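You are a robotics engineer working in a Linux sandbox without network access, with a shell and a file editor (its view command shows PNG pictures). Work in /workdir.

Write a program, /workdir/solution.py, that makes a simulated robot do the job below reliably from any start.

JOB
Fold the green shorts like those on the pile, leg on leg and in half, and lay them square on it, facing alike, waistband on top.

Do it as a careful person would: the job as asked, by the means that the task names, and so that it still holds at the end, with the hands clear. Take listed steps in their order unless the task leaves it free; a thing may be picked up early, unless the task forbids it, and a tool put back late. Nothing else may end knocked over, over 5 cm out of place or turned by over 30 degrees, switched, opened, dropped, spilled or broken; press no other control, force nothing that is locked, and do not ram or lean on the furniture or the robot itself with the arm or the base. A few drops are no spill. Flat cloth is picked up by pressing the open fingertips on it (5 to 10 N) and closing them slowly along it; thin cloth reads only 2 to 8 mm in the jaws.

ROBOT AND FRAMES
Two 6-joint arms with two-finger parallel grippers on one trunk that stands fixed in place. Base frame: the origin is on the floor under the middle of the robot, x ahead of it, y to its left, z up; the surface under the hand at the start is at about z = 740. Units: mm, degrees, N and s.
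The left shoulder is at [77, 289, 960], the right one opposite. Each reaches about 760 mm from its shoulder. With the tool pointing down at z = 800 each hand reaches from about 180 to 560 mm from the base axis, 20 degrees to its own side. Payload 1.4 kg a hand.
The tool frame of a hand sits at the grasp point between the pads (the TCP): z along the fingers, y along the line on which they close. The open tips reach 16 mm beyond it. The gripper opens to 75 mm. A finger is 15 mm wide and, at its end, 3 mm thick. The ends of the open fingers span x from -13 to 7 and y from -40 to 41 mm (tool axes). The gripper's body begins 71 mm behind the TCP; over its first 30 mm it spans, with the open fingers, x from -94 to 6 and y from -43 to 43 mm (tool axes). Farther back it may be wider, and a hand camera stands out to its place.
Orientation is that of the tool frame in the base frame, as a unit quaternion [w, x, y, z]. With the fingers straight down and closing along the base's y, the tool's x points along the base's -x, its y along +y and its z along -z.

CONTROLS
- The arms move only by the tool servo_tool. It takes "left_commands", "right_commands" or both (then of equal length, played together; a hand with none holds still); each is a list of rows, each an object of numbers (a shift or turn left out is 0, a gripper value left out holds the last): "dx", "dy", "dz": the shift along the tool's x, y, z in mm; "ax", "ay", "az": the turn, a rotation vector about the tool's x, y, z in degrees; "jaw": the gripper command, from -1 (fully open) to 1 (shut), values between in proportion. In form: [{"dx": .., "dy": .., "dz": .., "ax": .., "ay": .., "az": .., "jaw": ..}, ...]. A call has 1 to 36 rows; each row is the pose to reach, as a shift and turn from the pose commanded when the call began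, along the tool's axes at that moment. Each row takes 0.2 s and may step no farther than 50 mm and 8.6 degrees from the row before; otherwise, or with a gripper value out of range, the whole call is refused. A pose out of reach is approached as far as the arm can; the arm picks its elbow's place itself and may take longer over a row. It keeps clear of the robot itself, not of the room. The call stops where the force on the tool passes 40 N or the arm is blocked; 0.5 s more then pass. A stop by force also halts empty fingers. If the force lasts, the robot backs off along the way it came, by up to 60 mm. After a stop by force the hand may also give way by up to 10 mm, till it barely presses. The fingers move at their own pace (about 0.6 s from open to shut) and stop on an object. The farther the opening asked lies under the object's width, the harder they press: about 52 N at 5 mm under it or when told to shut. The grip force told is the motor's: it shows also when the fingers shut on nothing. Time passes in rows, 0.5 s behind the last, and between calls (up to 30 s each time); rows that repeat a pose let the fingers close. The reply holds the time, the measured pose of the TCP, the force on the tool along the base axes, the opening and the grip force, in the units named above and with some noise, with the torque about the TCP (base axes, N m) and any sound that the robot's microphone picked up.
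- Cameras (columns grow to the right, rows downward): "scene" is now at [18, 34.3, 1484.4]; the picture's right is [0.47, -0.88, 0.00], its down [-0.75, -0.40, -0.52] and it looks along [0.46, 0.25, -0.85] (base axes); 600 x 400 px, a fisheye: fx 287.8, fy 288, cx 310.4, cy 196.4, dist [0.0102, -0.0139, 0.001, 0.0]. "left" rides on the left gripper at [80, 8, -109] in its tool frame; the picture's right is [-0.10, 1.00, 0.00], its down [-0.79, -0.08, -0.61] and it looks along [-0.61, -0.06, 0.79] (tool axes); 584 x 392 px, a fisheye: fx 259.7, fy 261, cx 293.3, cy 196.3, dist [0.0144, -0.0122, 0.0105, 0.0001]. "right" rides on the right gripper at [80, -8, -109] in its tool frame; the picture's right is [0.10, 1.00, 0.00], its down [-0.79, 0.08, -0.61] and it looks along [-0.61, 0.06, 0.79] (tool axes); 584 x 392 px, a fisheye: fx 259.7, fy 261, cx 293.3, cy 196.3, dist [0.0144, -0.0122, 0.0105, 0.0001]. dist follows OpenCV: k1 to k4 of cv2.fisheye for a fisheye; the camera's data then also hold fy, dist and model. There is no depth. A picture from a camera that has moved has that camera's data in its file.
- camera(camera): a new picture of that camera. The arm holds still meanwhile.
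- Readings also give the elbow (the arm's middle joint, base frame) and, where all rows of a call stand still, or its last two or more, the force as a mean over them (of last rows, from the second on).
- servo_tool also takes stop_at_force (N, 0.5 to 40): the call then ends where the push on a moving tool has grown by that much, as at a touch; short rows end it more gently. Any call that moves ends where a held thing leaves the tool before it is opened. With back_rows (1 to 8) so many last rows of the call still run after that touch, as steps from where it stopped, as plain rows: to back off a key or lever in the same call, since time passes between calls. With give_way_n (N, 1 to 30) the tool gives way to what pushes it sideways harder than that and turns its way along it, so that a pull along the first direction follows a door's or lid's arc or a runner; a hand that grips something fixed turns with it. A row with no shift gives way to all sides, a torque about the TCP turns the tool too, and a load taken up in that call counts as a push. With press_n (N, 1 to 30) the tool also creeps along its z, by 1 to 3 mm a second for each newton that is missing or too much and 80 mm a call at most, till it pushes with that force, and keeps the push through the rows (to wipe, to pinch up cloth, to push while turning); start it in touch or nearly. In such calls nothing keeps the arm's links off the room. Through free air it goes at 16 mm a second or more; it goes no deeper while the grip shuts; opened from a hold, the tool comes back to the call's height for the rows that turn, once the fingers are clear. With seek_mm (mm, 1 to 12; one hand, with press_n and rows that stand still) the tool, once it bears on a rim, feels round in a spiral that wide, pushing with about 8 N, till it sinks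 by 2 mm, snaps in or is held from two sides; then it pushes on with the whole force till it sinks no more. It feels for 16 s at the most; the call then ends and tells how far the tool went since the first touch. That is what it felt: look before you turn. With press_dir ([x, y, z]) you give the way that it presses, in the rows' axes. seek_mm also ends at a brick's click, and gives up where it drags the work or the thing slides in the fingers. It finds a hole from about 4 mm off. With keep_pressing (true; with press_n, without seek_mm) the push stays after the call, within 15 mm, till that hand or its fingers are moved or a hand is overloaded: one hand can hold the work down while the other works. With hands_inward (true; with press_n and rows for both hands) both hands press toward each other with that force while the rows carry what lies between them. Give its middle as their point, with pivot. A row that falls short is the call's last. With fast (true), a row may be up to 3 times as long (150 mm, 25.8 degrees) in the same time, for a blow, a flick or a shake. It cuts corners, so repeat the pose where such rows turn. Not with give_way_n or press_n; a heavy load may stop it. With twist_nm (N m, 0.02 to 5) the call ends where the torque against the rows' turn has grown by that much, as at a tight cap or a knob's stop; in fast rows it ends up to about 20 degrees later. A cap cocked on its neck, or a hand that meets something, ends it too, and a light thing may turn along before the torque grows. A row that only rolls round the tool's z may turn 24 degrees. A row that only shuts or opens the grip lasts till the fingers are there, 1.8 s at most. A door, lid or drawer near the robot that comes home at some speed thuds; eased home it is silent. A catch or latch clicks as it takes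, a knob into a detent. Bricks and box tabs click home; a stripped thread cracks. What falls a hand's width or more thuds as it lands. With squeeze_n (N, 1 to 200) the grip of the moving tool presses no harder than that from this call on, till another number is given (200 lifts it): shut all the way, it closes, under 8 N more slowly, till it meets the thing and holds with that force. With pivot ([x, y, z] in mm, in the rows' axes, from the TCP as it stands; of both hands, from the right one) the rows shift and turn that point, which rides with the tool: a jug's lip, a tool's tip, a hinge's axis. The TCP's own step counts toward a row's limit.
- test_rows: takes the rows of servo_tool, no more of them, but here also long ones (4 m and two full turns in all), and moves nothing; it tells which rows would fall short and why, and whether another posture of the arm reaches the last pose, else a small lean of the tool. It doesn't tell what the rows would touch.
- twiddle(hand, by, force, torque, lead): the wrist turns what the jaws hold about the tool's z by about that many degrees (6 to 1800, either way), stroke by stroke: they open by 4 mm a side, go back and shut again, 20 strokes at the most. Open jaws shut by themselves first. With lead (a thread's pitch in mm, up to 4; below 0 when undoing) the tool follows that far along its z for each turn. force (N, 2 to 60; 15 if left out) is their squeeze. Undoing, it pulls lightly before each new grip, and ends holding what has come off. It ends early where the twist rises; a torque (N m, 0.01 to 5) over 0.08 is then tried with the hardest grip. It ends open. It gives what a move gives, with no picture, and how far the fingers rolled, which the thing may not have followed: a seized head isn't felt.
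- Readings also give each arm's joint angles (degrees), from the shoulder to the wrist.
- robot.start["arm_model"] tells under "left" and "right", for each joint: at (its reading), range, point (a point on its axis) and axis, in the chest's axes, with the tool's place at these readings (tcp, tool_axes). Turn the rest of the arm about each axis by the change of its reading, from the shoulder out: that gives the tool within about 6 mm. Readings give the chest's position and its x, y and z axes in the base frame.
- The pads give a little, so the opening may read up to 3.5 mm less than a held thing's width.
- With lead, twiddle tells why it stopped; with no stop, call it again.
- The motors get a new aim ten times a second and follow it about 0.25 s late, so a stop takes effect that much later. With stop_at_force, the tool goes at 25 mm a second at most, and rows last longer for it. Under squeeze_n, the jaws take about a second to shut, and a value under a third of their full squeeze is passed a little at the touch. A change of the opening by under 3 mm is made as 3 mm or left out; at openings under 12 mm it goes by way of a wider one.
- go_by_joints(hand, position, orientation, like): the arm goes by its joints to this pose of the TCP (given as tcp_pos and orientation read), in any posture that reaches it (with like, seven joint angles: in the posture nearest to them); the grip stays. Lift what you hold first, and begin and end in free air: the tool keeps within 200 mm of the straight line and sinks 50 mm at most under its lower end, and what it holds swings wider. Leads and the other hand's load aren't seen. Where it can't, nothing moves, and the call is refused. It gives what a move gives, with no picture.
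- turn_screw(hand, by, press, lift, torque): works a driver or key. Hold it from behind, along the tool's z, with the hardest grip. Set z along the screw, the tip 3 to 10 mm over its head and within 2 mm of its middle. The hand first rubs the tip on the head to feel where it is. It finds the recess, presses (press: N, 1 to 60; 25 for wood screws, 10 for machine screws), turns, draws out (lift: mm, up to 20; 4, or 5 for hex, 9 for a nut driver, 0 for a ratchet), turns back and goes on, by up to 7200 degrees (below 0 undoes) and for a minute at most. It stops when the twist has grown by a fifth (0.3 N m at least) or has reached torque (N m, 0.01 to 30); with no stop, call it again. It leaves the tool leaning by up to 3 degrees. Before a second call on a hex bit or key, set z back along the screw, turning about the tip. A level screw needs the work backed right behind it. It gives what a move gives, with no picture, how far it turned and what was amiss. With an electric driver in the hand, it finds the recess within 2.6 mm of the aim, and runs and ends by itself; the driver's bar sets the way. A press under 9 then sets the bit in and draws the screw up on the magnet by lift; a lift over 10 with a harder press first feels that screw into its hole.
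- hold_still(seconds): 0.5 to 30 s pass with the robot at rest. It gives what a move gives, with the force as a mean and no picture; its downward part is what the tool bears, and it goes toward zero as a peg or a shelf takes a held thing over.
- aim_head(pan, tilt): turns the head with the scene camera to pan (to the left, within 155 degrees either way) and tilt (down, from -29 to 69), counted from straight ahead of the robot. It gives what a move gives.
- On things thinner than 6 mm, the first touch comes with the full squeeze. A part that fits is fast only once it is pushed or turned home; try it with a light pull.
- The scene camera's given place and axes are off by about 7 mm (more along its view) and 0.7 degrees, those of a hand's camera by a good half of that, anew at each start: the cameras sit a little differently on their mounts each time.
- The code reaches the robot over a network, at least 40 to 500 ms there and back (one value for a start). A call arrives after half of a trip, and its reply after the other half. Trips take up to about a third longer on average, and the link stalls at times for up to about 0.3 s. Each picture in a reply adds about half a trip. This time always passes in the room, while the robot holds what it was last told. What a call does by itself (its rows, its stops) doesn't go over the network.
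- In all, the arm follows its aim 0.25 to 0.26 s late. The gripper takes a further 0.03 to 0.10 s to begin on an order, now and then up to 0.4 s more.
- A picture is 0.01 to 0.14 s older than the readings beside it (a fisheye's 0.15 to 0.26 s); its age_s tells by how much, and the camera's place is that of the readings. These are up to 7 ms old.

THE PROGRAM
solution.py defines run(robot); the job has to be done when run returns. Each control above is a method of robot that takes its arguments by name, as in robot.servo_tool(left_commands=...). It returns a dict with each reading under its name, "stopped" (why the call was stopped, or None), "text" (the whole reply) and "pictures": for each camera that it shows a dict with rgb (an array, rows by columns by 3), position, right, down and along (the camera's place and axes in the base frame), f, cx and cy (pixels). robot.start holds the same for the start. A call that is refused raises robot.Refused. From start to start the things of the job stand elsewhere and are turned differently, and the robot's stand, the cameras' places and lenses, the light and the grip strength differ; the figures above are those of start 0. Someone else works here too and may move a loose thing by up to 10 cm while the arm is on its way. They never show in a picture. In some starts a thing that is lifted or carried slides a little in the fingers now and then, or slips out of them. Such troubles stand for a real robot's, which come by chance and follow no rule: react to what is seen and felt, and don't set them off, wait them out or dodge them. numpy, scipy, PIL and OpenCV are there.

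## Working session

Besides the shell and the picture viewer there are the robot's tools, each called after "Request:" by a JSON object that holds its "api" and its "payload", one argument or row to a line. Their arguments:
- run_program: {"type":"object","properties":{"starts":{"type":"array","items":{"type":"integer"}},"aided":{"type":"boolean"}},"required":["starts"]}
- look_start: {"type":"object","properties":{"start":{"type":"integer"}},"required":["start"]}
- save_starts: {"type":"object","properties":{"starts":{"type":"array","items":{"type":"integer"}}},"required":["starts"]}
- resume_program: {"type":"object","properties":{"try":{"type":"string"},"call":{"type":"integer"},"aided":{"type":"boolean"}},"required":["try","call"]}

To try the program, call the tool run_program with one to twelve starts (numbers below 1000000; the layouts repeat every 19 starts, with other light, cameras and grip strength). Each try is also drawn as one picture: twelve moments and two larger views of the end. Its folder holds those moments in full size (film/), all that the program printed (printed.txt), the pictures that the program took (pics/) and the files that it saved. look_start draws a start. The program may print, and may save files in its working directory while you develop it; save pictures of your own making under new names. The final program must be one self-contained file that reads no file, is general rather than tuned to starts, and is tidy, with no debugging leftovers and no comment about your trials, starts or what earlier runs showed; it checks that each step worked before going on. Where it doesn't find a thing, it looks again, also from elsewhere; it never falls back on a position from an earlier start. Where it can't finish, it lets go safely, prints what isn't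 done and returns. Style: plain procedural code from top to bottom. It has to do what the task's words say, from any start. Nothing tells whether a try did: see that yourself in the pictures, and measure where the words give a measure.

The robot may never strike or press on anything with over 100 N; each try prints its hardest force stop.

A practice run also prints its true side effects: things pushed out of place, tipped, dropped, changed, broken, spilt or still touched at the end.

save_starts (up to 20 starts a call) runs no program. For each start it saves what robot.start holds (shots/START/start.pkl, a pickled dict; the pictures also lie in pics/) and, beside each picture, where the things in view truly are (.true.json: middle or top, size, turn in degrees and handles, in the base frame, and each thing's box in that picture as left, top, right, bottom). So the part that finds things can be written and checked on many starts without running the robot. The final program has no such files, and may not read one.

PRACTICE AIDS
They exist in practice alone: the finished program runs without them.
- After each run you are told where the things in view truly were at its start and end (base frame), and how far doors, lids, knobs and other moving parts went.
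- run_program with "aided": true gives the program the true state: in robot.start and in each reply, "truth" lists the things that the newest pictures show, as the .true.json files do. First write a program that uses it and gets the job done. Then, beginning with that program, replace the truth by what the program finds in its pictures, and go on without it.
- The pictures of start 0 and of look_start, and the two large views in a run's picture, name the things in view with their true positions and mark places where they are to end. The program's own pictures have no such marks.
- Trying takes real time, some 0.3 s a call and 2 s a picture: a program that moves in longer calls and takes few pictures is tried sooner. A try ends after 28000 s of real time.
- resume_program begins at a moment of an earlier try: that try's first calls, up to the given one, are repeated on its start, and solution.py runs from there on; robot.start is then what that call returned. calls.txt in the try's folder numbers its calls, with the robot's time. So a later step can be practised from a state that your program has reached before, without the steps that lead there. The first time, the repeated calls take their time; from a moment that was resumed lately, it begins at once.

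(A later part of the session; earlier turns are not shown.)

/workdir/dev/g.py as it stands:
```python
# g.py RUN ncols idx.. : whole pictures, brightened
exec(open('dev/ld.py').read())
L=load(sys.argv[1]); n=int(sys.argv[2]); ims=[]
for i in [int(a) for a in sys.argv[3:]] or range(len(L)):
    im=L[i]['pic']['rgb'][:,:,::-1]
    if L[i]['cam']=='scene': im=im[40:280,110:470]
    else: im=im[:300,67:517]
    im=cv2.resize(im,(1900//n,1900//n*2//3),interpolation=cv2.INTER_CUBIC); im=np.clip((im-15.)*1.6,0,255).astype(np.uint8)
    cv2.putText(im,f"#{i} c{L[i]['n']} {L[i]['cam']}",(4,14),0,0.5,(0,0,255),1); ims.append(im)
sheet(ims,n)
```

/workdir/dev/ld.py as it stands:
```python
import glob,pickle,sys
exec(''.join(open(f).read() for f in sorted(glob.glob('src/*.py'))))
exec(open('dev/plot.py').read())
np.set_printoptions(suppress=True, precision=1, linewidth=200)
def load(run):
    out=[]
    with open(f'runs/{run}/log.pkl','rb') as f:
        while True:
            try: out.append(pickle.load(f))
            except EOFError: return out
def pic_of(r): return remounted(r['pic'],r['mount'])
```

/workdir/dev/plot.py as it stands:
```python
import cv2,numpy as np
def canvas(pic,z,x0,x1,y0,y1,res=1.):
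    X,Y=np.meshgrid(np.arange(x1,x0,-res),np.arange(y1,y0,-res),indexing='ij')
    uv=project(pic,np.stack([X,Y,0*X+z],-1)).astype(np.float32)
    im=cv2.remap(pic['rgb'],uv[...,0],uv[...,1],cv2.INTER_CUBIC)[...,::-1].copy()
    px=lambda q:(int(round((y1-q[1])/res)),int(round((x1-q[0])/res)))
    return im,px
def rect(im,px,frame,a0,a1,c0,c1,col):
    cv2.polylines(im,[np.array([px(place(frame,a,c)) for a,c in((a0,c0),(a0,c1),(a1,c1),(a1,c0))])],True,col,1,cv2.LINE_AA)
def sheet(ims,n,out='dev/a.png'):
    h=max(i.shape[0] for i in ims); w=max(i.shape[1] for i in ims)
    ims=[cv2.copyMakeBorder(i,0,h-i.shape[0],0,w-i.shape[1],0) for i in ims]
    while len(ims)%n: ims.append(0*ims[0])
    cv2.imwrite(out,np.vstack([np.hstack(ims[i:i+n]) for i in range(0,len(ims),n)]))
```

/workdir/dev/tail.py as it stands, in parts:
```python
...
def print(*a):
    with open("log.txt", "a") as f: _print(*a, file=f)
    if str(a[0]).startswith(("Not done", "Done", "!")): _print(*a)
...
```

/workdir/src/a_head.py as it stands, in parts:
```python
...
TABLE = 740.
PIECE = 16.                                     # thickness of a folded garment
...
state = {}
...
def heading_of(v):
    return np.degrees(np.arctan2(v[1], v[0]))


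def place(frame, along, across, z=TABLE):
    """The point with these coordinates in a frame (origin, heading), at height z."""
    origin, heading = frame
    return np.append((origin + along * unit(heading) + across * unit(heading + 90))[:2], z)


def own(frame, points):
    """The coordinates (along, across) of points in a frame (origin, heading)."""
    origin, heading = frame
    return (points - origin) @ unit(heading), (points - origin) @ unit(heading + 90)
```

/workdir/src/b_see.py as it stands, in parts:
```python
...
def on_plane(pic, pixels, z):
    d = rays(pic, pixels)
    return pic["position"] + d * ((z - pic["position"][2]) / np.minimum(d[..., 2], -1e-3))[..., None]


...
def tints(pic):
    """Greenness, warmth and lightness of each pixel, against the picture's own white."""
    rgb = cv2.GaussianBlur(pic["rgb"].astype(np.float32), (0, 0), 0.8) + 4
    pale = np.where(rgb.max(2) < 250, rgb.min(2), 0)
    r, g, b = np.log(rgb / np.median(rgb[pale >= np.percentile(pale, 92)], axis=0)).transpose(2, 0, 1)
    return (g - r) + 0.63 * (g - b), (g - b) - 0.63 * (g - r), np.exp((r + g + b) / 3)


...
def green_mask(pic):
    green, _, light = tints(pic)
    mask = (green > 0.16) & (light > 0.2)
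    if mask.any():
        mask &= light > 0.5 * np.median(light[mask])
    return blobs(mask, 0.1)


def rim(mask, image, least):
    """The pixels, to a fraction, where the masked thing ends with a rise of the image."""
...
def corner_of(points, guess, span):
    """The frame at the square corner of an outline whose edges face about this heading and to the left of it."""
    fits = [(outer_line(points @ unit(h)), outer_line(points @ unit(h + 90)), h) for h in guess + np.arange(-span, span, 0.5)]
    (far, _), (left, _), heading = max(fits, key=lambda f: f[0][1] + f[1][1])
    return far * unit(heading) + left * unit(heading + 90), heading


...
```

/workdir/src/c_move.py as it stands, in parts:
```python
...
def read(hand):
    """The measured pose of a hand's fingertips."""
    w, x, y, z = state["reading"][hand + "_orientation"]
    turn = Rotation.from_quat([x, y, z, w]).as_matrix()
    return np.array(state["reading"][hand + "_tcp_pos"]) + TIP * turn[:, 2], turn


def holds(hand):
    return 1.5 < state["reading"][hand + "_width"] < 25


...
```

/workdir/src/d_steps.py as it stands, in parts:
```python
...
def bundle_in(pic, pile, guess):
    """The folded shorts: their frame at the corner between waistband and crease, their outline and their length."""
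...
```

```bash
cd /workdir && cat > dev/b4.py <<'EOF'
# headings of single edges in the tow against the true waist heading
exec(open('dev/ld.py').read())
def slope(u,v):
    if len(u)<6: return np.nan
    i,j=np.triu_indices(len(u),1); k=abs(u[i]-u[j])>0.3*np.ptp(u)
    return np.degrees(np.arctan(np.median((v[i]-v[j])[k]/(u[i]-u[j])[k])))
R=[]
for f in sorted(glob.glob('runs/04[38]*/log.pkl')+glob.glob('runs/052_start[12]*/log.pkl')+glob.glob('runs/08[4-9]*/log.pkl')):
    d=f[5:-8]; A=load(d); L=[r for r in A if r['cam']=='scene' and r['stage'] in ('lay_on_pile','flatten_bundle')]
    if not L: continue
    T={t['name']:t for q in A for t in q['truth'] or []}
    b=max([t for k,t in T.items() if k.startswith('folded')],key=lambda t:t['centre'][2]); fr=(np.array(b['centre'],float),b['yaw']+90)
    pile=dict(frame=(place(fr,2,5),fr[1]),length=270,width=300)
    print(d)
    for r in L:
        t=[t for t in r['truth'] or [] if t['name']=='green shorts'][0]; Q=np.array([*t['own_corners'],t['neck'],*t['corners']],float)
        tw=heading_of(Q[4]-Q[2])-90
        B=bundle_in(pic_of(r),pile,tw+3)
        if not B: continue
        a,c=own(B['frame'],B['outline']); h=B['frame'][1]
        k=(a>-30)&(c<-25)&(c>-170); wa=h-slope(c[k],a[k])
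        k=(a<-200)&(c<-25)&(c>-170); fo=h-slope(c[k],a[k])
        k=(c>-35)&(a<-15)&(a>-235); le=h+slope(a[k],c[k])
        togo=np.hypot(*(np.array(own(fr,Q[4]))-[139,150]))
        R.append([togo,h-tw,wa-tw,fo-tw,le-tw])
        if togo<330: print(f'   togo {togo:4.0f} true {tw-fr[1]:5.1f} corner {h-tw:5.1f} waist {wa-tw:5.1f} fold {fo-tw:5.1f} left {le-tw:5.1f}  z',Q[[4,2],2]-740)
R=np.array(R)
for lo,hi in ((0,40),(40,90),(90,150),(150,230),(230,330),(330,500),(500,2000)):
    k=(R[:,0]>=lo)&(R[:,0]<hi); print(lo,hi,k.sum(),np.nanmean(R[k,1:],0),np.nanstd(R[k,1:],0))
EOF
python3 dev/b4.py | tail -62
```

```text
   togo  113 true  -2.7 corner   5.0 waist  -1.2 fold   8.4 left   6.1  z [ 9. 19.]
   togo   80 true  -1.6 corner   1.5 waist  -3.9 fold  -2.0 left   4.5  z [ 7. 18.]
   togo   54 true   2.6 corner   3.5 waist   6.7 fold  -2.9 left   5.2  z [ 8. 16.]
   togo   35 true  -1.7 corner   0.5 waist  -0.2 fold  -6.1 left   3.8  z [29. 30.]
   togo   23 true  -1.8 corner   2.0 waist  -2.9 fold  -6.1 left   3.3  z [43. 46.]
   togo   23 true  -2.1 corner   2.0 waist  -2.4 fold  -5.9 left   2.8  z [44. 49.]
   togo   24 true  -2.2 corner   1.5 waist  -1.7 fold  -8.4 left   1.9  z [45. 49.]
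   togo   18 true  -1.2 corner   2.0 waist   0.3 fold  -7.0 left   2.4  z [44. 52.]
052_start2
   togo  319 true  38.4 corner   2.5 waist   2.3 fold  -4.1 left   2.6  z [11. 39.]
   togo  264 true  21.5 corner   4.0 waist   2.4 fold  -2.4 left   3.7  z [11. 40.]
   togo  204 true  15.1 corner   3.0 waist   1.6 fold  -4.8 left   3.1  z [12. 37.]
   togo  131 true  12.3 corner   2.0 waist  -1.0 fold   1.4 left   4.3  z [11. 26.]
   togo  111 true  11.7 corner   6.5 waist  -1.4 fold  -1.4 left   7.3  z [10. 27.]
   togo   81 true  10.9 corner   3.0 waist  -0.8 fold  -5.9 left   3.1  z [ 7. 30.]
   togo   53 true   8.8 corner   1.0 waist  -3.4 fold  -7.8 left   1.0  z [ 9. 33.]
   togo    7 true   0.5 corner   5.0 waist   4.8 fold  -5.6 left   1.4  z [44. 59.]
   togo   15 true  -2.0 corner   3.0 waist   3.1 fold  -4.4 left   2.6  z [44. 59.]
   togo   19 true  -2.0 corner   3.0 waist   3.2 fold  -5.6 left   3.1  z [44. 59.]
   togo   14 true  -2.6 corner   4.5 waist   3.8 fold  -4.3 left   4.1  z [42. 61.]
084_start1
   togo  292 true  16.5 corner   4.5 waist   2.2 fold  12.6 left   4.6  z [14. 32.]
   togo  204 true   6.8 corner   5.0 waist   1.1 fold  10.8 left   5.4  z [14. 31.]
   togo  136 true   6.4 corner   7.5 waist  -1.1 fold  14.4 left   7.9  z [13. 26.]
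   togo  109 true   7.2 corner   7.0 waist  -2.3 fold  12.3 left   7.5  z [12. 27.]
   togo   82 true   8.3 corner   4.0 waist  -2.2 fold   7.6 left   4.5  z [12. 29.]
   togo   48 true   7.8 corner   1.0 waist  -2.5 fold   5.3 left   1.4  z [13. 37.]
   togo    8 true  -1.3 corner   6.0 waist   3.5 fold   8.6 left   5.7  z [47. 56.]
   togo   19 true  -4.0 corner   5.5 waist   2.9 fold   6.4 left   5.7  z [47. 57.]
   togo   27 true  -5.3 corner   6.0 waist   3.4 fold   5.0 left   5.9  z [47. 58.]
   togo   26 true  -6.4 corner   7.0 waist   6.3 fold   4.4 left   7.5  z [44. 65.]
084_start6
   togo  290 true  50.8 corner   2.5 waist   2.0 fold   1.1 left   2.0  z [21. 23.]
   togo  227 true  28.5 corner   5.5 waist   2.8 fold   3.2 left   4.4  z [22. 21.]
   togo  176 true  11.8 corner   6.5 waist   3.3 fold   3.7 left   5.8  z [24. 18.]
   togo  121 true  -0.1 corner   7.0 waist   2.6 fold   8.6 left   7.0  z [21. 11.]
   togo   91 true  -0.7 corner   6.5 waist   2.9 fold   9.9 left   6.8  z [20. 12.]
   togo   65 true  -1.6 corner   5.5 waist   0.9 fold   7.9 left   5.7  z [18. 12.]
   togo   48 true  -1.2 corner   5.0 waist   4.0 fold   2.6 left   5.0  z [22. 16.]
   togo   37 true  -2.8 corner   4.5 waist  -7.5 fold   0.9 left   0.9  z [49. 35.]
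   togo   63 true  -6.7 corner   3.0 waist  -1.3 fold   0.6 left   2.5  z [54. 42.]
   togo   70 true  -7.3 corner   2.5 waist   0.1 fold   0.6 left   2.4  z [55. 41.]
   togo   67 true  -8.0 corner   4.5 waist   4.6 fold   1.9 left   4.0  z [51. 46.]
084_start9
   togo  298 true   8.5 corner   1.5 waist   0.8 fold  -4.6 left   1.9  z [ 5. 29.]
   togo  213 true   4.4 corner   1.0 waist  -1.0 fold  -4.0 left   2.3  z [ 5. 27.]
   togo  161 true   3.8 corner   0.5 waist  -1.5 fold  -5.3 left   4.1  z [ 5. 20.]
   togo  111 true   5.6 corner   5.0 waist  -2.4 fold  -1.1 left   5.1  z [ 4. 19.]
   togo   86 true  -0.2 corner   3.0 waist  -2.9 fold  -2.8 left   3.5  z [ 3. 19.]
   togo   55 true  -2.8 corner   3.0 waist  -2.9 fold  -4.4 left   3.1  z [ 5. 25.]
   togo   40 true  -1.9 corner   2.5 waist  -0.4 fold  -5.9 left   2.8  z [10. 34.]
   togo   44 true  -3.3 corner   2.0 waist  -0.5 fold  -6.0 left   4.2  z [16. 37.]
   togo   48 true  -4.3 corner   3.5 waist  -2.6 fold  -5.5 left   4.6  z [26. 39.]
   togo   47 true  -4.0 corner   4.0 waist  -2.6 fold  -6.3 left   4.6  z [26. 36.]
   togo   48 true  -3.9 corner   1.0 waist  -2.6 fold  -4.1 left   1.1  z [22. 39.]
0 40 30 [ 2.4  0.1 -0.4  2.2] [2.  3.4 4.7 2. ]
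40 90 33 [ 2.6 -0.9  2.1  2.5] [1.3 3.5 6.1 2.1]
90 150 19 [ 3.9 -1.2  6.8  4.5] [2.4 1.8 5.2 2.4]
150 230 18 [2.7 0.3 4.9 3. ] [1.7 1.4 6.  1.8]
230 330 13 [1.3 0.9 2.  0.7] [1.7 1.2 4.6 2.4]
330 500 15 [0.8 0.6 1.2 0.4] [1.6 1.  5.2 2.3]
500 2000 17 [ 1.9  1.3 -1.8  1.7] [1.6 1.3 4.3 1.9]
```

```bash
cd /workdir && cat > dev/b5.py <<'EOF'
# the grip's reading in the true and the seen bundle frame during the tow
exec(open('dev/ld.py').read())
for f in sorted(sum([glob.glob(f'runs/{p}*/log.pkl') for p in sys.argv[1].split(',')],[])):
    d=f[5:-8]; A=load(d); L=[r for r in A if r['cam']=='scene' and r['stage'] in ('lay_on_pile',)]
    if not L: continue
    T={t['name']:t for q in A for t in q['truth'] or []}
    b=max([t for k,t in T.items() if k.startswith('folded')],key=lambda t:t['centre'][2]); fr=(np.array(b['centre'],float),b['yaw']+90)
    pile=dict(frame=(place(fr,2,5),fr[1]),length=270,width=300)
    print(d,fr)
    for r in L[:-1]:
        t=[t for t in r['truth'] or [] if t['name']=='green shorts'][0]; Q=np.array([*t['own_corners'],t['neck'],*t['corners']],float)
        tw=heading_of(Q[4]-Q[2])-90
        B=bundle_in(pic_of(r),pile,tw+3)
        if not B: continue
        state['reading']=r['reading']; tip=read('right')[0]
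        mid=np.array(t['centre'],float); C=Q[5:]; fr_=C[np.argmin(np.linalg.norm(C-tip,axis=1))]
        g=lambda F,p: '(%4.0f,%4.0f)'%own(F,p)
        F=(Q[4],tw); m=B['outline']
        print('   neck',g(fr,Q[4]),'mid',g(fr,mid),f'h {tw-fr[1]:5.1f} tip',g(fr,tip),f'z {tip[2]:.0f} | tip-neck',g(F,tip),f'{np.linalg.norm((tip-Q[4])[:2]):.0f} tip-mid',g((mid,tw),tip),'corner-tip',g((tip,tw),fr_),'| seen tip',g(B['frame'],tip),f"{np.hypot(*own(B['frame'],tip)):.0f}",'seen corner',g(F,B['frame'][0]))
EOF
python3 dev/b5.py 084,052_start13,052_start2
```

```text
052_start13 (array([ 364., -491.,  764.]), -22.0)
   neck (-138, 646) mid (-160, 439) h  43.2 tip (-162, 311) z 773 | tip-neck (-247,-228) 336 tip-mid ( -89, -92) corner-tip ( -14, -56) | seen tip (-247,-229) 337 seen corner (  -4,   6)
   neck (-171, 488) mid (   1, 380) h 107.1 tip (  95, 341) z 833 | tip-neck (-220,-211) 305 tip-mid ( -65, -79) corner-tip (   5, -79) | seen tip (-221,-218) 310 seen corner (   1,   6)
   neck (   3, 487) mid ( 119, 319) h  84.1 tip ( 190, 239) z 829 | tip-neck (-227,-212) 311 tip-mid ( -73, -79) corner-tip (  17, -79) | seen tip (-227,-220) 316 seen corner (  -0,   8)
   neck ( 142, 423) mid ( 157, 219) h  53.9 tip ( 176, 101) z 819 | tip-neck (-240,-218) 324 tip-mid ( -84, -85) corner-tip (  -6, -61) | seen tip (-238,-226) 328 seen corner (  -4,  10)
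   neck ( 221, 342) mid ( 135, 159) h  24.1 tip (  95,  47) z 840 | tip-neck (-236,-218) 321 tip-mid ( -83, -86) corner-tip (  -4, -58) | seen tip (-232,-222) 321 seen corner ( -10,  10)
   neck ( 244, 284) mid ( 113, 134) h   6.9 tip (  37,  31) z 836 | tip-neck (-236,-226) 327 tip-mid ( -88, -93) corner-tip (  -3, -48) | seen tip (-235,-223) 324 seen corner ( -15,  10)
   neck ( 226, 223) mid (  73,  97) h  -2.7 tip ( -25,   3) z 823 | tip-neck (-240,-231) 334 tip-mid ( -93, -99) corner-tip (  -4, -42) | seen tip (-242,-221) 327 seen corner ( -19,  10)
   neck ( 200, 201) mid (  51,  74) h  -1.6 tip ( -51, -23) z 810 | tip-neck (-245,-230) 336 tip-mid ( -99,-100) corner-tip (  -4, -41) | seen tip (-230,-230) 325 seen corner ( -22,   5)
   neck ( 177, 188) mid (  37,  50) h   2.6 tip ( -60, -57) z 801 | tip-neck (-248,-234) 341 tip-mid (-101,-102) corner-tip (  -1, -42) | seen tip (-225,-228) 321 seen corner ( -37,   7)
   neck ( 173, 158) mid (  20,  28) h  -1.7 tip ( -87, -73) z 796 | tip-neck (-254,-239) 348 tip-mid (-104,-104) corner-tip (  -0, -42) | seen tip (-241,-242) 341 seen corner ( -15,   5)
   neck ( 159, 140) mid (   4,  10) h  -1.8 tip (-103, -89) z 796 | tip-neck (-255,-237) 348 tip-mid (-104,-103) corner-tip (  -0, -41) | seen tip (-259,-239) 352 seen corner (  -5,  11)
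   neck ( 155, 134) mid (  -0,   6) h  -2.1 tip (-109, -94) z 797 | tip-neck (-255,-237) 349 tip-mid (-105,-104) corner-tip (  -0, -41) | seen tip (-260,-238) 352 seen corner (  -4,  10)
052_start2 (array([ 407., -654.,  764.]), -2.0)
   neck (  41, 825) mid ( -40, 630) h  25.4 tip ( -87, 502) z 775 | tip-neck (-255,-237) 348 tip-mid ( -98, -95) corner-tip ( -18, -55) | seen tip (-267,-228) 352 seen corner (  -8,  14)
   neck ( -35, 691) mid (  67, 510) h  78.7 tip ( 146, 408) z 829 | tip-neck (-242,-233) 336 tip-mid ( -84, -97) corner-tip (  -5, -56) | seen tip (-253,-238) 348 seen corner (  -2,  18)
   neck ( 123, 566) mid ( 166, 362) h  61.4 tip ( 206, 243) z 839 | tip-neck (-244,-227) 333 tip-mid ( -86, -91) corner-tip (   8, -62) | seen tip (-251,-236) 345 seen corner (  -1,  18)
   neck ( 204, 462) mid ( 164, 257) h  38.4 tip ( 155, 124) z 831 | tip-neck (-248,-235) 342 tip-mid ( -90, -99) corner-tip (  -1, -51) | seen tip (-255,-244) 353 seen corner (  -4,  20)
   neck ( 228, 398) mid ( 132, 213) h  21.5 tip (  73,  80) z 822 | tip-neck (-261,-239) 354 tip-mid (-103,-102) corner-tip (  -4, -40) | seen tip (-271,-243) 364 seen corner (  -8,  22)
   neck ( 216, 339) mid (  98, 169) h  15.1 tip (  23,  38) z 829 | tip-neck (-265,-240) 358 tip-mid (-106,-107) corner-tip (   2, -39) | seen tip (-271,-247) 366 seen corner (  -7,  20)
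   neck ( 188, 272) mid (  63, 111) h  12.3 tip ( -18, -18) z 841 | tip-neck (-262,-239) 355 tip-mid (-106,-109) corner-tip (   1, -36) | seen tip (-263,-248) 362 seen corner (  -8,  18)
   neck ( 179, 253) mid (  53,  94) h  11.7 tip ( -35, -41) z 819 | tip-neck (-270,-245) 364 tip-mid (-113,-114) corner-tip (   4, -35) | seen tip (-276,-236) 363 seen corner ( -22,  21)
   neck ( 163, 227) mid (  35,  71) h  10.9 tip ( -62, -62) z 811 | tip-neck (-276,-241) 366 tip-mid (-120,-113) corner-tip (   5, -35) | seen tip (-268,-238) 358 seen corner ( -20,  10)
   neck ( 155, 201) mid (  20,  52) h   8.8 tip ( -83, -81) z 798 | tip-neck (-278,-242) 369 tip-mid (-122,-115) corner-tip (   5, -33) | seen tip (-274,-249) 370 seen corner (  -9,  12)
   neck ( 144, 155) mid ( -13,  20) h   0.5 tip (-130,-103) z 798 | tip-neck (-276,-256) 377 tip-mid (-119,-122) corner-tip (   5, -30) | seen tip (-294,-256) 390 seen corner (  -6,  25)
   neck ( 133, 136) mid ( -28,   6) h  -2.0 tip (-152,-112) z 798 | tip-neck (-276,-258) 378 tip-mid (-119,-122) corner-tip (   8, -32) | seen tip (-285,-263) 388 seen corner (  -5,  20)
084_start1 (array([ 385., -619.,  764.]), 8.0)
   neck ( 219, 718) mid (  85, 572) h   6.8 tip (  18, 459) z 777 | tip-neck (-230,-233) 327 tip-mid ( -80,-104) corner-tip (  -4, -45) | seen tip (-238,-228) 330 seen corner ( -13,  15)
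   neck ( 120, 628) mid ( 147, 438) h  58.4 tip ( 190, 327) z 837 | tip-neck (-220,-218) 309 tip-mid ( -72, -94) corner-tip (   1, -45) | seen tip (-227,-222) 317 seen corner (  -6,  17)
   neck ( 215, 500) mid ( 206, 306) h  47.2 tip ( 224, 186) z 838 | tip-neck (-224,-220) 314 tip-mid ( -76, -95) corner-tip (  12, -44) | seen tip (-231,-226) 324 seen corner (  -7,  20)
   neck ( 267, 413) mid ( 159, 249) h  16.5 tip ( 112, 126) z 825 | tip-neck (-230,-231) 326 tip-mid ( -80,-105) corner-tip (   1, -35) | seen tip (-237,-234) 333 seen corner ( -12,  21)
   neck ( 244, 325) mid ( 110, 184) h   6.8 tip (  34,  67) z 834 | tip-neck (-239,-231) 333 tip-mid ( -89,-106) corner-tip (   2, -32) | seen tip (-246,-232) 338 seen corner ( -15,  22)
   neck ( 205, 269) mid (  73, 129) h   6.4 tip (  -6,  11) z 844 | tip-neck (-239,-233) 333 tip-mid ( -91,-108) corner-tip (   7, -31) | seen tip (-244,-227) 333 seen corner ( -26,  24)
   neck ( 189, 247) mid (  57, 107) h   7.2 tip ( -22, -19) z 823 | tip-neck (-243,-238) 340 tip-mid ( -95,-115) corner-tip (   9, -32) | seen tip (-247,-233) 340 seen corner ( -26,  23)
   neck ( 171, 225) mid (  41,  82) h   8.3 tip ( -43, -47) z 813 | tip-neck (-251,-239) 347 tip-mid (-102,-116) corner-tip (   9, -31) | seen tip (-247,-237) 342 seen corner ( -22,  15)
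   neck ( 155, 195) mid (  22,  56) h   7.8 tip ( -67, -74) z 806 | tip-neck (-257,-237) 349 tip-mid (-106,-117) corner-tip (   9, -31) | seen tip (-255,-246) 355 seen corner (  -6,  14)
   neck ( 141, 143) mid ( -12,  20) h  -1.3 tip (-119,-100) z 805 | tip-neck (-254,-249) 356 tip-mid (-103,-123) corner-tip (   9, -28) | seen tip (-269,-250) 367 seen corner ( -13,  28)
   neck ( 140, 131) mid ( -20,  16) h  -4.0 tip (-132,-100) z 802 | tip-neck (-255,-249) 356 tip-mid (-104,-123) corner-tip (  10, -28) | seen tip (-267,-252) 367 seen corner ( -13,  27)
084_start6 (array([ 395., -586.,  764.]), -14.0)
   neck ( -80, 727) mid (-144, 541) h  31.9 tip (-158, 391) z 776 | tip-neck (-244,-245) 345 tip-mid ( -91,-121) corner-tip (  -9, -51) | seen tip (-253,-250) 356 seen corner (  -6,  20)
   neck (-139, 591) mid ( -15, 442) h  91.4 tip (  93, 373) z 836 | tip-neck (-224,-227) 319 tip-mid ( -72,-107) corner-tip (  11, -57) | seen tip (-232,-238) 333 seen corner (  -2,  21)
   neck (  24, 531) mid (  92, 352) h  72.8 tip ( 171, 243) z 835 | tip-neck (-232,-225) 323 tip-mid ( -80,-108) corner-tip (   8, -40) | seen tip (-242,-238) 339 seen corner (  -3,  25)
   neck ( 132, 440) mid ( 130, 249) h  50.8 tip ( 165, 109) z 832 | tip-neck (-236,-234) 332 tip-mid ( -86,-115) corner-tip (  10, -40) | seen tip (-243,-247) 347 seen corner (  -3,  23)
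   neck ( 200, 368) mid ( 126, 195) h  28.5 tip ( 106,  43) z 828 | tip-neck (-237,-242) 339 tip-mid ( -90,-125) corner-tip (   3, -35) | seen tip (-252,-249) 355 seen corner ( -10,  31)
   neck ( 224, 304) mid ( 109, 160) h  11.8 tip (  46,  17) z 835 | tip-neck (-233,-245) 338 tip-mid ( -90,-128) corner-tip (   3, -35) | seen tip (-253,-249) 355 seen corner ( -10,  31)
   neck ( 222, 238) mid (  82, 119) h  -0.1 tip (  -8, -14) z 830 | tip-neck (-230,-253) 342 tip-mid ( -90,-134) corner-tip (   4, -34) | seen tip (-248,-251) 353 seen corner ( -14,  27)
   neck ( 208, 209) mid (  65,  92) h  -0.7 tip ( -29, -41) z 823 | tip-neck (-233,-253) 344 tip-mid ( -92,-134) corner-tip (   4, -34) | seen tip (-247,-251) 352 seen corner ( -16,  24)
   neck ( 194, 184) mid (  50,  70) h  -1.6 tip ( -50, -64) z 816 | tip-neck (-237,-255) 348 tip-mid ( -96,-136) corner-tip (   4, -34) | seen tip (-239,-254) 349 seen corner ( -23,  21)
   neck ( 184, 168) mid (  38,  53) h  -1.2 tip ( -64, -85) z 797 | tip-neck (-242,-259) 354 tip-mid ( -99,-140) corner-tip (   4, -33) | seen tip (-236,-261) 352 seen corner ( -30,  22)
   neck ( 167, 126) mid (  15,  18) h  -2.8 tip ( -94,-115) z 798 | tip-neck (-250,-254) 356 tip-mid (-103,-138) corner-tip (   4, -33) | seen tip (-294,-269) 399 seen corner (  23,  37)
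   neck ( 150,  88) mid (  -9,  -8) h  -6.7 tip (-128,-135) z 795 | tip-neck (-250,-254) 356 tip-mid (-103,-139) corner-tip (   5, -33) | seen tip (-261,-270) 376 seen corner (  -4,  30)
084_start9 (array([ 405., -728.,  764.]), 26.0)
   neck ( 458, 770) mid ( 290, 641) h  -2.2 tip ( 188, 550) z 774 | tip-neck (-261,-230) 348 tip-mid ( -99, -94) corner-tip ( -16, -55) | seen tip (-263,-227) 348 seen corner (  -6,   7)
   neck ( 344, 643) mid ( 241, 462) h  20.5 tip ( 189, 343) z 830 | tip-neck (-250,-227) 338 tip-mid ( -90, -93) corner-tip (  10, -63) | seen tip (-253,-229) 341 seen corner (  -3,   8)
   neck ( 314, 497) mid ( 204, 320) h  18.6 tip ( 143, 200) z 832 | tip-neck (-256,-227) 342 tip-mid ( -96, -94) corner-tip (  14, -62) | seen tip (-259,-230) 346 seen corner (  -3,  10)
   neck ( 299, 401) mid ( 160, 247) h   8.5 tip (  75, 137) z 832 | tip-neck (-261,-229) 347 tip-mid (-101, -96) corner-tip (   7, -41) | seen tip (-264,-233) 352 seen corner (  -3,  11)
   neck ( 259, 326) mid ( 111, 183) h   4.4 tip (   9,  73) z 834 | tip-neck (-269,-234) 357 tip-mid (-111,-102) corner-tip (   8, -33) | seen tip (-270,-238) 360 seen corner (  -3,   9)
   neck ( 233, 281) mid (  85, 139) h   3.8 tip ( -19,  23) z 831 | tip-neck (-269,-241) 361 tip-mid (-112,-109) corner-tip (  12, -28) | seen tip (-268,-246) 364 seen corner (  -3,   7)
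   neck ( 207, 237) mid (  64,  92) h   5.6 tip ( -45, -26) z 815 | tip-neck (-276,-237) 364 tip-mid (-120,-107) corner-tip (  12, -25) | seen tip (-279,-226) 359 seen corner ( -18,  13)
   neck ( 206, 204) mid (  49,  76) h  -0.2 tip ( -75, -34) z 812 | tip-neck (-280,-239) 368 tip-mid (-124,-110) corner-tip (  14, -23) | seen tip (-280,-232) 363 seen corner ( -13,   7)
   neck ( 191, 166) mid (  29,  46) h  -2.8 tip (-103, -57) z 808 | tip-neck (-282,-237) 369 tip-mid (-126,-109) corner-tip (  13, -21) | seen tip (-280,-237) 367 seen corner ( -15,  14)
   neck ( 177, 136) mid (  15,  15) h  -1.9 tip (-119, -89) z 806 | tip-neck (-288,-235) 372 tip-mid (-131,-108) corner-tip (  15, -18) | seen tip (-288,-242) 376 seen corner ( -11,  20)
   neck ( 176, 126) mid (  10,   6) h  -3.3 tip (-128, -96) z 805 | tip-neck (-290,-239) 376 tip-mid (-131,-110) corner-tip (  17, -17) | seen tip (-291,-248) 382 seen corner (  -8,  19)
   neck ( 174, 117) mid (   5,  -4) h  -4.3 tip (-133,-104) z 806 | tip-neck (-289,-243) 378 tip-mid (-130,-111) corner-tip (  18, -17) | seen tip (-293,-245) 382 seen corner ( -12,  19)
```

```bash
cd /workdir && cat > dev/b6.py <<'EOF'
# gathers tow data
exec(open('dev/ld.py').read())
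D={}
for f in sorted(sum([glob.glob(f'runs/{p}*/log.pkl') for p in sys.argv[1].split(',')],[])):
    d=f[5:-8]; A=load(d); L=[r for r in A if r['cam']=='scene' and r['stage'] in ('lay_on_pile','flatten_bundle')]
    if not L or d=='052_start8': continue
    T={t['name']:t for q in A for t in q['truth'] or []}
    b=max([t for k,t in T.items() if k.startswith('folded')],key=lambda t:t['centre'][2]); fr=(np.array(b['centre'],float)*[1,1,0],b['yaw']+90)
    D[d]=rows=[]
    for r in L:
        t=[t for t in r['truth'] or [] if t['name']=='green shorts'][0]; Q=np.array([*t['own_corners'],t['neck'],*t['corners']],float)
        state['reading']=r['reading']; pic=pic_of(r)
        rows.append(dict(Q=Q,mid=np.array(t['centre'],float),tw=heading_of(Q[4]-Q[2])-90,tip=read('right')[0],held=holds('right'),fr=fr,
            pic={k:v for k,v in pic.items() if k!='rgb'},pixels=rim(green_mask(pic),-tints(pic)[0],0.2)))
pickle.dump(D,open('dev/tow.pkl','wb'))
EOF
python3 dev/b6.py 043,045,048,051,052,084
cat > dev/b7.py <<'EOF'
exec(open('dev/ld.py').read())
D=pickle.load(open('dev/tow.pkl','rb'))
def slope(u,v):
    if len(u)<6: return np.nan
    i,j=np.triu_indices(len(u),1); k=abs(u[i]-u[j])>0.3*np.ptp(u)
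    return np.degrees(np.arctan(np.median((v[i]-v[j])[k]/(u[i]-u[j])[k])))
def outline(r,ramp,z0=10):
    pile=(place(r['fr'],2,5),r['fr'][1]); pic,pixels=r['pic'],r['pixels']
    points = on_plane(pic, pixels, TABLE + z0)
    for share in np.linspace(0, 1, 17):
        higher = on_plane(pic, pixels, TABLE + z0 + 2 * PIECE * share)
        along, across = own(pile, higher)
        beside = np.hypot((abs(along) - 135).clip(0), (abs(across) - 150).clip(0))
        k=beside <= ramp[0]+(ramp[1]-ramp[0]) * (1 - share); points[k] = higher[k]
    return points
bins=((0,35),(35,70),(70,120),(120,190),(190,330),(330,2000))
for ramp in ((0,60),(0,35),(15,35),(10,50),(20,25)):
    R=[]
    for d,rows in D.items():
        for r in rows:
            if not r['held']: continue
            P=outline(r,ramp); tw=r['tw']; F=corner_of(P,tw+3,20); a,c=own(F,P); h=F[1]
            k=(a>-30)&(c<-25)&(c>-170); wa=h-slope(c[k],a[k])
            a,c=own((r['Q'][4],tw),P)
            far=np.median(a[(a>-35)&(c<-10)&(c>-175)]); left=np.percentile(c[(c>-35)&(a>-235)],80)
            R.append([np.hypot(*(np.array(own(r['fr'],r['Q'][4]))-[139,150])),h-tw,wa-tw,far,left,list(D).index(d)])
    R=np.array(R); print(ramp)
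    for j in range(len(D)):
        k=R[:,5]==j; R[k,4]-=R[k&(R[:,0]>190),4].mean()
    for lo,hi in bins:
        k=(R[:,0]>=lo)&(R[:,0]<hi); print('  ',lo,hi,k.sum(),np.nanmean(R[k,1:5],0),np.nanstd(R[k,1:5],0))
    if ramp==(0,35):
      for j,d in enumerate(D):
        k=R[:,5]==j; e=k&(R[:,0]>190); l=k&(R[:,0]<120)
        print('     ',d,'table corner,waist',np.nanmean(R[e,1:3],0),'end',np.nanmean(R[l,1:3],0))
EOF
python3 dev/b7.py
```

```text
(0, 60)
   0 35 20 [ 1.8  0.1 -0.5  3.2] [1.8 2.7 2.4 2.5]
   35 70 23 [ 2.3 -0.4 -9.8  0.6] [1.6 3.3 9.  4.4]
   70 120 25 [  3.2  -2.6 -10.   -2.2] [1.9 2.6 4.6 2.4]
   120 190 17 [ 3.3 -0.6 -5.   0.3] [2.1 1.7 2.3 2. ]
   190 330 28 [ 1.7  0.6 -2.6  1.3] [1.6 1.2 2.  1.3]
   330 2000 38 [ 1.2  0.9 -0.9 -1. ] [1.6 1.1 2.  2.1]
(0, 35)
   0 35 20 [ 2.  -0.1  7.1  2.4] [ 1.9  3.8 10.1  2.5]
   35 70 23 [ 1.9  0.   1.2 -2.1] [1.8 3.2 7.9 5.7]
   70 120 25 [ 3.6 -1.4 -7.  -2.4] [2.  1.4 2.7 2.6]
   120 190 17 [ 3.3 -0.6 -5.   0.3] [2.1 1.6 2.3 2. ]
   190 330 28 [ 1.7  0.6 -2.6  1.3] [1.7 1.2 2.  1.3]
   330 2000 38 [ 1.2  0.9 -0.9 -1. ] [1.6 1.1 2.  2.1]
      043_start1 table corner,waist [0.  0.4] end [ 0.8 -0.3]
      043_start13 table corner,waist [-0.6 -0.6] end [2.2 0.2]
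      043_start2 table corner,waist [ 1.4 -0.7] end [ 3.4 -3.5]
      043_start8 table corner,waist [-0.5 -0.4] end [ 1.2 -1.9]
      045_start1 table corner,waist [0.3 0.1] end [ 0.4 -2.4]
      048_start1 table corner,waist [1. 1.] end [1.8 0.2]
      051_start1 table corner,waist [1.4 0.5] end [ 1.  -0.4]
      052_start1 table corner,waist [2.1 2. ] end [4.1 0.7]
      052_start13 table corner,waist [0.6 0.5] end [2.3 0.6]
      052_start2 table corner,waist [3.2 2.3] end [3.5 1.1]
      084_start1 table corner,waist [4.3 1.9] end [5.  0.2]
      084_start6 table corner,waist [3.4 2.5] end [4.4 0.4]
      084_start9 table corner,waist [1.5 0.3] end [ 3.3 -2. ]
(15, 35)
   0 35 20 [ 1.9 -0.1 -3.9  5.1] [2.  3.8 2.3 3.4]
   35 70 23 [ 1.8 -0.1 -8.3 -0.7] [ 2.   6.2 10.   5.7]
   70 120 25 [ 3.5 -1.9 -7.4 -2.4] [1.9 2.6 3.4 2.6]
   120 190 17 [ 3.3 -0.6 -5.   0.3] [2.1 1.6 2.3 2. ]
   190 330 28 [ 1.7  0.6 -2.6  1.3] [1.6 1.2 2.  1.3]
   330 2000 38 [ 1.2  0.9 -0.9 -1. ] [1.6 1.1 2.  2.1]
(10, 50)
   0 35 20 [ 1.7  0.1 -3.5  4.4] [1.9 2.8 2.3 2.9]
   35 70 23 [  1.9  -1.  -11.5   0.5] [1.8 4.2 8.5 4.9]
   70 120 25 [ 3.3 -2.4 -8.7 -2.4] [1.9 3.4 3.5 2.6]
   120 190 17 [ 3.3 -0.6 -5.   0.3] [2.1 1.6 2.3 2. ]
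   190 330 28 [ 1.7  0.6 -2.6  1.3] [1.6 1.2 2.  1.3]
   330 2000 38 [ 1.2  0.9 -0.9 -1. ] [1.6 1.1 2.  2.1]
(20, 25)
   0 35 20 [ 2.3  0.9 -4.   5.5] [2.4 1.2 2.3 3.6]
   35 70 23 [  2.6  -3.2 -14.1  -1.4] [3.5 6.6 9.9 6.2]
   70 120 25 [ 3.6 -2.  -7.4 -2.4] [1.9 3.1 3.6 2.6]
   120 190 17 [ 3.3 -0.6 -5.   0.3] [2.1 1.6 2.3 2. ]
   190 330 28 [ 1.7  0.6 -2.6  1.3] [1.6 1.2 2.  1.3]
   330 2000 38 [ 1.2  0.9 -0.9 -1. ] [1.6 1.1 2.  2.1]
```

```bash
cd /workdir && cat > dev/b8.py <<'EOF'
exec(open('dev/b7.py').read().split('bins=')[0])
def frame_of(r):
    P=outline(r,(0,60)); F=corner_of(P,r['tw']+3,20); a,c=own(F,P); h=F[1]
    k=(a>-30)&(c<-25)&(c>-170); h=h-slope(c[k],a[k])/2
    a,c=own((F[0],h),P)
    far=np.median(a[(a>-35)&(c<-10)&(c>-175)]); left=np.percentile(c[(c>-35)&(a>-235)],80)
    return (place((F[0],h),far,left,0),h),P
S=[];M=[]
for d,rows in D.items():
    H=[r for r in rows if r['held']]
    for r in H:
        r['F'],P=frame_of(r); r['togo']=np.hypot(*(np.array(own(r['fr'],r['Q'][4]))-[139,150]))
        r['g']=np.array(own((r['F'][0],r['tw']+1),r['tip']))
    mid=[r for r in H if r['togo']>170][-1]; end=H[-1]; last=rows[-1]; last['F'],P=frame_of(last)
    a,c=own(last['fr'],P)
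    print(d,'mid',round(mid['togo']),mid['g'].round(),'z',mid['tip'][2].round(),'settle',(end['g']-mid['g']).round(),'z',end['tip'][2].round(),'end frame',np.round([*own(end['fr'],end['F'][0]),end['F'][1]-end['fr'][1]],1),'after',np.round([*own(end['fr'],last['F'][0]),last['F'][1]-end['fr'][1]],1),'true',round(last['tw']-end['fr'][1],1),
      'diag true',np.round([heading_of(r['tip']-r['mid'])-r['tw'] for r in (H[1],mid,end)]), 'seen',round(np.degrees(np.arctan2(*mid['g'][::-1]))))
    S.append(end['g']-mid['g'])
    for r,q in zip(H[1:],H[2:]):
        dv=(q['tip']-r['tip'])*[1,1,0]
        M.append([r['togo'],np.linalg.norm(dv),heading_of(dv),r['tw'],q['tw'],heading_of(r['tip']-r['mid'])-r['tw'],list(D).index(d)])
print(np.mean(S,0),np.std(S,0))
M=np.array(M)
def pred(m,Dg,A):
    h=m[:,3].copy()
    for _ in range(8): h+=np.degrees(m[:,1]/8*np.sin(np.radians(m[:,2]-h-Dg))/A)
    return h-m[:,4]
for lo,hi in ((0,70),(70,130),(130,220),(220,330),(330,450),(450,2000),(0,2000)):
    m=M[(M[:,0]>=lo)&(M[:,0]<hi)]
    s=least_squares(lambda v:pred(m,*v),[-128,200],x_scale=[1,10]); s2=least_squares(lambda v:pred(m,m[:,5]+v[0],v[1]),[0,200],x_scale=[1,10])
    print(lo,hi,len(m),'step',m[:,1].mean().round(),s.x,'rms',s.fun.std().round(1),'| own diag',s2.x,s2.fun.std().round(1))
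EOF
python3 dev/b8.py
```

```text
043_start1 mid 201 [-241. -248.] z 833.0 settle [-16. -16.] z 810.0 end frame [154.8 125.3  -9.4] after [150.5 124.8  -9.2] true -9.5 diag true [-125. -124. -124.] seen -134
043_start13 mid 174 [-234. -249.] z 836.0 settle [-30. -12.] z 797.0 end frame [154.2 148.3  -3.1] after [149.3 148.9  -1.3] true -1.0 diag true [-125. -125. -127.] seen -133
043_start2 mid 183 [-251. -257.] z 828.0 settle [-25. -11.] z 801.0 end frame [161.5 140.   -5.8] after [160.  138.5  -6. ] true -4.2 diag true [-128. -128. -128.] seen -134
043_start8 mid 209 [-248. -239.] z 834.0 settle [-17. -18.] z 804.0 end frame [138.3 137.6  -5. ] after [135.4 132.4  -5.4] true -5.2 diag true [-128. -128. -130.] seen -136
045_start1 mid 229 [-244. -232.] z 834.0 settle [-16. -25.] z 797.0 end frame [140.8 154.4  -0. ] after [138.  147.5  -1. ] true -0.9 diag true [-128. -129. -128.] seen -136
048_start1 mid 214 [-251. -240.] z 832.0 settle [-16. -19.] z 798.0 end frame [124.2 169.4   2. ] after [121.1 165.3   1.5] true -0.3 diag true [-131. -132. -132.] seen -136
051_start1 mid 212 [-242. -238.] z 833.0 settle [-14. -20.] z 798.0 end frame [128.8 166.    1.2] after [124.5 167.    1.7] true 0.9 diag true [-128. -129. -128.] seen -135
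052_start1 mid 224 [-242. -245.] z 833.0 settle [-20. -22.] z 796.0 end frame [147.6 154.7   0.2] after [145.8 159.3   0.9] true -1.5 diag true [-130. -131. -131.] seen -135
052_start13 mid 171 [-229. -231.] z 836.0 settle [-31.  -9.] z 797.0 end frame [155.8 141.   -2.2] after [146.9 145.8   0. ] true -1.2 diag true [-130. -133. -135.] seen -135
052_start2 mid 204 [-263. -256.] z 829.0 settle [-13. -18.] z 798.0 end frame [128.5 157.6   1.1] after [126.1 162.8   1.5] true -2.6 diag true [-131. -135. -134.] seen -136
084_start1 mid 204 [-233. -247.] z 834.0 settle [-16. -24.] z 802.0 end frame [131.5 157.9   0.2] after [124.  154.8   0.2] true -6.4 diag true [-127. -130. -130.] seen -133
084_start6 mid 176 [-230. -270.] z 835.0 settle [-27.  -5.] z 795.0 end frame [154.9 113.9  -5.8] after [139.2 116.2  -3.4] true -8.0 diag true [-124. -125. -127.] seen -130
084_start9 mid 213 [-272. -238.] z 834.0 settle [-18. -15.] z 806.0 end frame [171.6 131.6  -3.8] after [173.2 134.1  -4.7] true -3.9 diag true [-134. -137. -140.] seen -139
[-20.  -16.5] [5.9 5.6]
0 70 30 step 29.0 [-125.5  206.3] rms 0.6 | own diag [  4.  200.4] 0.9
70 130 28 step 35.0 [-130.5  227.6] rms 1.1 | own diag [ -1.  217.7] 1.1
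130 220 23 step 58.0 [-129.9  173.2] rms 1.3 | own diag [  2.2 185.6] 1.5
220 330 19 step 86.0 [-133.4  157.2] rms 3.9 | own diag [ -3.1 160.8] 3.6
330 450 14 step 119.0 [-113.1  229.6] rms 3.1 | own diag [ 15.1 224.2] 2.9
450 2000 11 step 149.0 [-120.2  178. ] rms 2.3 | own diag [  8.6 176.5] 2.1
0 2000 125 step 65.0 [-122.   202.4] rms 2.5 | own diag [  7.2 200.1] 2.4
```

```bash
cd /workdir && grep -n "===== take_hems" runs/084_start10/log.txt | head -3; sed -n '30,112p' runs/084_start10/log.txt | cut -c1-170 | grep -v "TRUTH radio"
```

```text
43:===== take_hems after call 26
  18 servo t=33.4 [7s] L [517  35 743] [ 9  9 -2] F=[2 0 9] M=-0.09 w=39.6 g=0  
  19 look#5 left
        TRUTH green shorts {'centre': [477, 36, 742], 'top_z': 757, 'own_corners': [[185, 301, 742], [305, -321, 745], [747, -117, 745], [678, 271, 750]], 'neck': [713, 7
      seam_offset 0.5
  20 servo t=36.0 [14s] L [517  34 743] [ 9  9 -2] F=[-4  2  9] M=-0.03 w=19.8 g=0  
  21 servo t=37.4 [9s] L [516  34 743] [ 9  9 -2] F=[-4  3 10] M=0.05 w=3.7 g=55  
  22 servo t=38.5 [7s] L [517  33 746] [ 9 10 -3] F=[ 3 -2  4] M=0.02 w=3.7 g=56  
  23 servo t=39.6 [7s] L [517  34 746] [ 9 10 -3] F=[-3  1  3] M=-0.01 w=19.8 g=0  
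  24 servo t=40.9 [5s] L [519  35 811] [ 9 14 -2] F=[1 0 0] M=0.06 w=19.8 g=0  
  25 servo t=46.2 [5s] L [ 90 595 999] [75  1  0] F=[0 2 2] M=-0.00 w=74.8 g=0  
  26 look#6 scene
        TRUTH green shorts {'centre': [477, 35, 742], 'top_z': 757, 'own_corners': [[194, 300, 744], [310, -313, 744], [742, -113, 745], [672, 264, 750]], 'neck': [713, 7
      open_shorts {'frame': [[707.3, 77.1, 746.0], 9.8], 'length': 472.5, 'width': 616.7, 'gap': 44.7, 'hem': [293.6, 1.9, 740.0], 'waist': [653.1, 67.8, 740.0]}
===== take_hems after call 26
  27 servo t=52.0 [5s] R [291  -2 815] [10 -1  0] F=[0 0 0] M=-0.01 w=75.0 g=0  
  28 look#7 right
      hand_error [-0.7, 1.1, 1.8, -0.0, -0.0, -0.0]
  29 look#8 right
      slit_near [3.8, -7.0, 46.2]
  30 servo t=53.8 [1s] R [293   6 773] [10  0  1] F=[2 1 1] M=0.04 w=75.0 g=0  
  31 servo t=55.3 [5s] R [291  -1 743] [10  0 -1] F=[-2  0 11] M=0.34 w=74.8 g=0  
  32 servo t=56.2 [7s] R [289   0 743] [10 -1 -2] F=[-2 -3  8] M=-0.23 w=75.0 g=0  
  33 servo t=57.1 [7s] R [290   0 743] [10 -1 -2] F=[-1 -1  9] M=-0.13 w=75.0 g=0  
  34 look#9 right
      slit_near [9.5, -3.2, 47.7]
  35 servo t=59.7 [22s] R [291   1 743] [10  0 -2] F=[ 1  0 10] M=0.05 w=29.9 g=1  
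  36 servo t=60.8 [7s] R [287  -4 766] [10 -2 -2] F=[ 0 -1 -1] M=-0.05 w=29.7 g=0  
  37 servo t=62.0 [1s] R [300   2 772] [10  0 -1] F=[-1 -1  0] M=-0.00 w=75.0 g=0  
  38 servo t=63.5 [4s] R [302   0 743] [10  0 -2] F=[ 0 -1  9] M=0.01 w=75.0 g=0  
  39 look#10 right
        TRUTH green shorts {'centre': [472, 34, 743], 'top_z': 761, 'own_corners': [[176, 270, 744], [280, -290, 743], [742, -116, 745], [670, 267, 750]], 'neck': [713, 7
      slit_near [-2.2, -0.6, 3.0]
  40 servo t=69.4 [34s] R [302   2 743] [10  0 -1] F=[2 0 9] M=0.05 w=18.7 g=3  
  41 servo t=70.8 [10s] R [303   2 742] [10  0 -1] F=[ 0  1 11] M=0.00 w=3.5 g=44  
  42 servo t=71.7 [5s] R [302   2 744] [10  0 -1] F=[-1 -1  2] M=0.04 w=3.5 g=45  
  43 look#11 right
        TRUTH green shorts {'centre': [467, 34, 743], 'top_z': 771, 'own_corners': [[166, 234, 746], [259, -255, 748], [733, -119, 745], [659, 267, 751]], 'neck': [713, 7
      hem_edges [-68.8, -57.5]
  44 servo t=74.0 [12s] R [272  -6 779] [ 9 -5 37] F=[ 3  1 -1] M=0.18 w=3.5 g=44  
  45 look#12 right
        TRUTH green shorts {'centre': [435, 23, 747], 'top_z': 801, 'own_corners': [[136, 211, 745], [224, -258, 746], [699, -124, 745], [624, 253, 753]], 'neck': [684, 7
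      hem_edges [-28.1, -61.5]
  46 servo t=76.3 [12s] R [301   0 748] [10 -1 -1] F=[-1 -2  2] M=-0.11 w=3.5 g=44  
  47 servo t=77.5 [10s] R [301  -1 744] [10 -1 -1] F=[-3 -1 10] M=-0.07 w=3.5 g=44  
  48 servo t=78.9 [9s] R [301   0 743] [10  0 -1] F=[-1 -2  8] M=0.06 w=74.8 g=0  
  49 servo t=80.0 [6s] R [298  -4 767] [10 -2 -2] F=[ 0 -1  0] M=-0.04 w=75.0 g=0  
  50 servo t=81.1 [4s] R [299   1 767] [10 -1 -1] F=[0 2 1] M=0.02 w=75.0 g=0  
  51 servo t=82.7 [7s] R [302  -1 743] [10  0 -2] F=[0 1 9] M=0.02 w=75.0 g=0  
  52 look#13 right
        TRUTH green shorts {'centre': [439, 25, 744], 'top_z': 784, 'own_corners': [[137, 204, 745], [228, -256, 746], [701, -125, 745], [625, 257, 752]], 'neck': [684, 7
      slit_near [-31.8, -5.6, 0.2]
  53 servo t=84.1 [7s] R [299  -5 769] [10 -1 -2] F=[ 1  1 -1] M=0.02 w=75.0 g=0  
  54 servo t=85.2 [2s] R [270 -11 766] [10  0 -2] F=[1 2 0] M=0.01 w=75.0 g=0  
  55 servo t=86.5 [5s] R [273 -12 743] [10  0 -2] F=[ 0 -1  9] M=-0.02 w=75.0 g=0  
  56 look#14 right
        TRUTH green shorts {'centre': [439, 24, 744], 'top_z': 784, 'own_corners': [[136, 205, 745], [229, -258, 746], [701, -125, 745], [625, 257, 752]], 'neck': [684, 7
      slit_near [-3.3, 0.0, 0.0]
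  57 servo t=90.0 [24s] R [273 -12 743] [10  0 -2] F=[0 0 9] M=-0.00 w=18.0 g=3  
  58 servo t=91.4 [12s] R [273 -11 743] [10  0 -1] F=[-1  0 10] M=0.02 w=4.4 g=50  
  59 servo t=92.3 [7s] R [272 -10 744] [10  0 -1] F=[0 0 4] M=0.01 w=4.4 g=50  
  60 look#15 right
        TRUTH green shorts {'centre': [439, 22, 745], 'top_z': 784, 'own_corners': [[136, 176, 756], [222, -246, 753], [701, -125, 745], [622, 258, 753]], 'neck': [683, 7
      hem_edges [-68.8, -52.2]
  61 servo t=94.8 [15s] R [243 -18 782] [  9 -14  37] F=[ 2  1 -2] M=0.14 w=4.4 g=51  
  62 look#16 right
        TRUTH green shorts {'centre': [419, 13, 748], 'top_z': 818, 'own_corners': [[113, 161, 753], [207, -252, 749], [684, -128, 745], [596, 249, 752]], 'neck': [670, 7
      hem_edges [-35.2, -48.2]
  63 servo t=97.1 [14s] R [272 -12 750] [10 -1 -1] F=[-2 -2  2] M=-0.06 w=4.4 g=50  
  64 servo t=98.2 [8s] R [272 -11 743] [10  0 -1] F=[-1 -1  8] M=-0.11 w=4.4 g=50  
  65 servo t=99.5 [7s] R [273 -11 743] [10  0 -1] F=[-2  0  9] M=0.19 w=74.8 g=0  
  66 servo t=100.6 [6s] R [269 -16 770] [10 -2 -2] F=[ 0 -1 -2] M=-0.03 w=75.0 g=0  
  67 servo t=101.7 [3s] R [270 -12 769] [10 -1 -1] F=[-1  0  1] M=-0.04 w=75.0 g=0  
  68 servo t=103.0 [4s] R [275 -13 743] [10  0 -2] F=[ 0 -1  9] M=-0.03 w=75.0 g=0  
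  69 look#17 right
        TRUTH green shorts {'centre': [424, 15, 745], 'top_z': 787, 'own_corners': [[119, 157, 750], [210, -249, 748], [686, -128, 745], [599, 251, 751]], 'neck': [670, 7
      slit_near [-20.3, -3.3, 6.4]
  70 servo t=104.4 [7s] R [269 -17 768] [10 -1 -2] F=[ 1  1 -1] M=-0.03 w=75.0 g=0  
  71 servo t=105.5 [4s] R [252 -18 765] [10 -1 -2] F=[0 2 0] M=0.04 w=75.0 g=0  
  72 servo t=106.8 [4s] R [253 -21 744] [10  0 -2] F=[-1  0  2] M=0.00 w=75.0 g=0  TEXT right hand out of reach, approached as far as the arm can: row 3 (row 3: the arm w
  73 look#18 right
        TRUTH green shorts {'centre': [424, 14, 745], 'top_z': 787, 'own_corners': [[119, 158, 750], [215, -259, 747], [686, -128, 745], [599, 251, 751]], 'neck': [670, 7
      slit_near [4.1, 1.2, 44.2]
  74 servo t=109.3 [12s] R [253 -21 744] [10  0 -2] F=[-1  0  4] M=0.01 w=33.7 g=1  
```

```bash
cd /workdir && python3 dev/g.py 084_start10 4 6 9 10 11 12 13 14 15 16 17 18 19
```

```text
Traceback (most recent call last):
  File "/workdir/dev/g.py", line 5, in <module>
    im=L[i]['pic']['rgb'][:,:,::-1]
       ~^^^
IndexError: list index out of range
```

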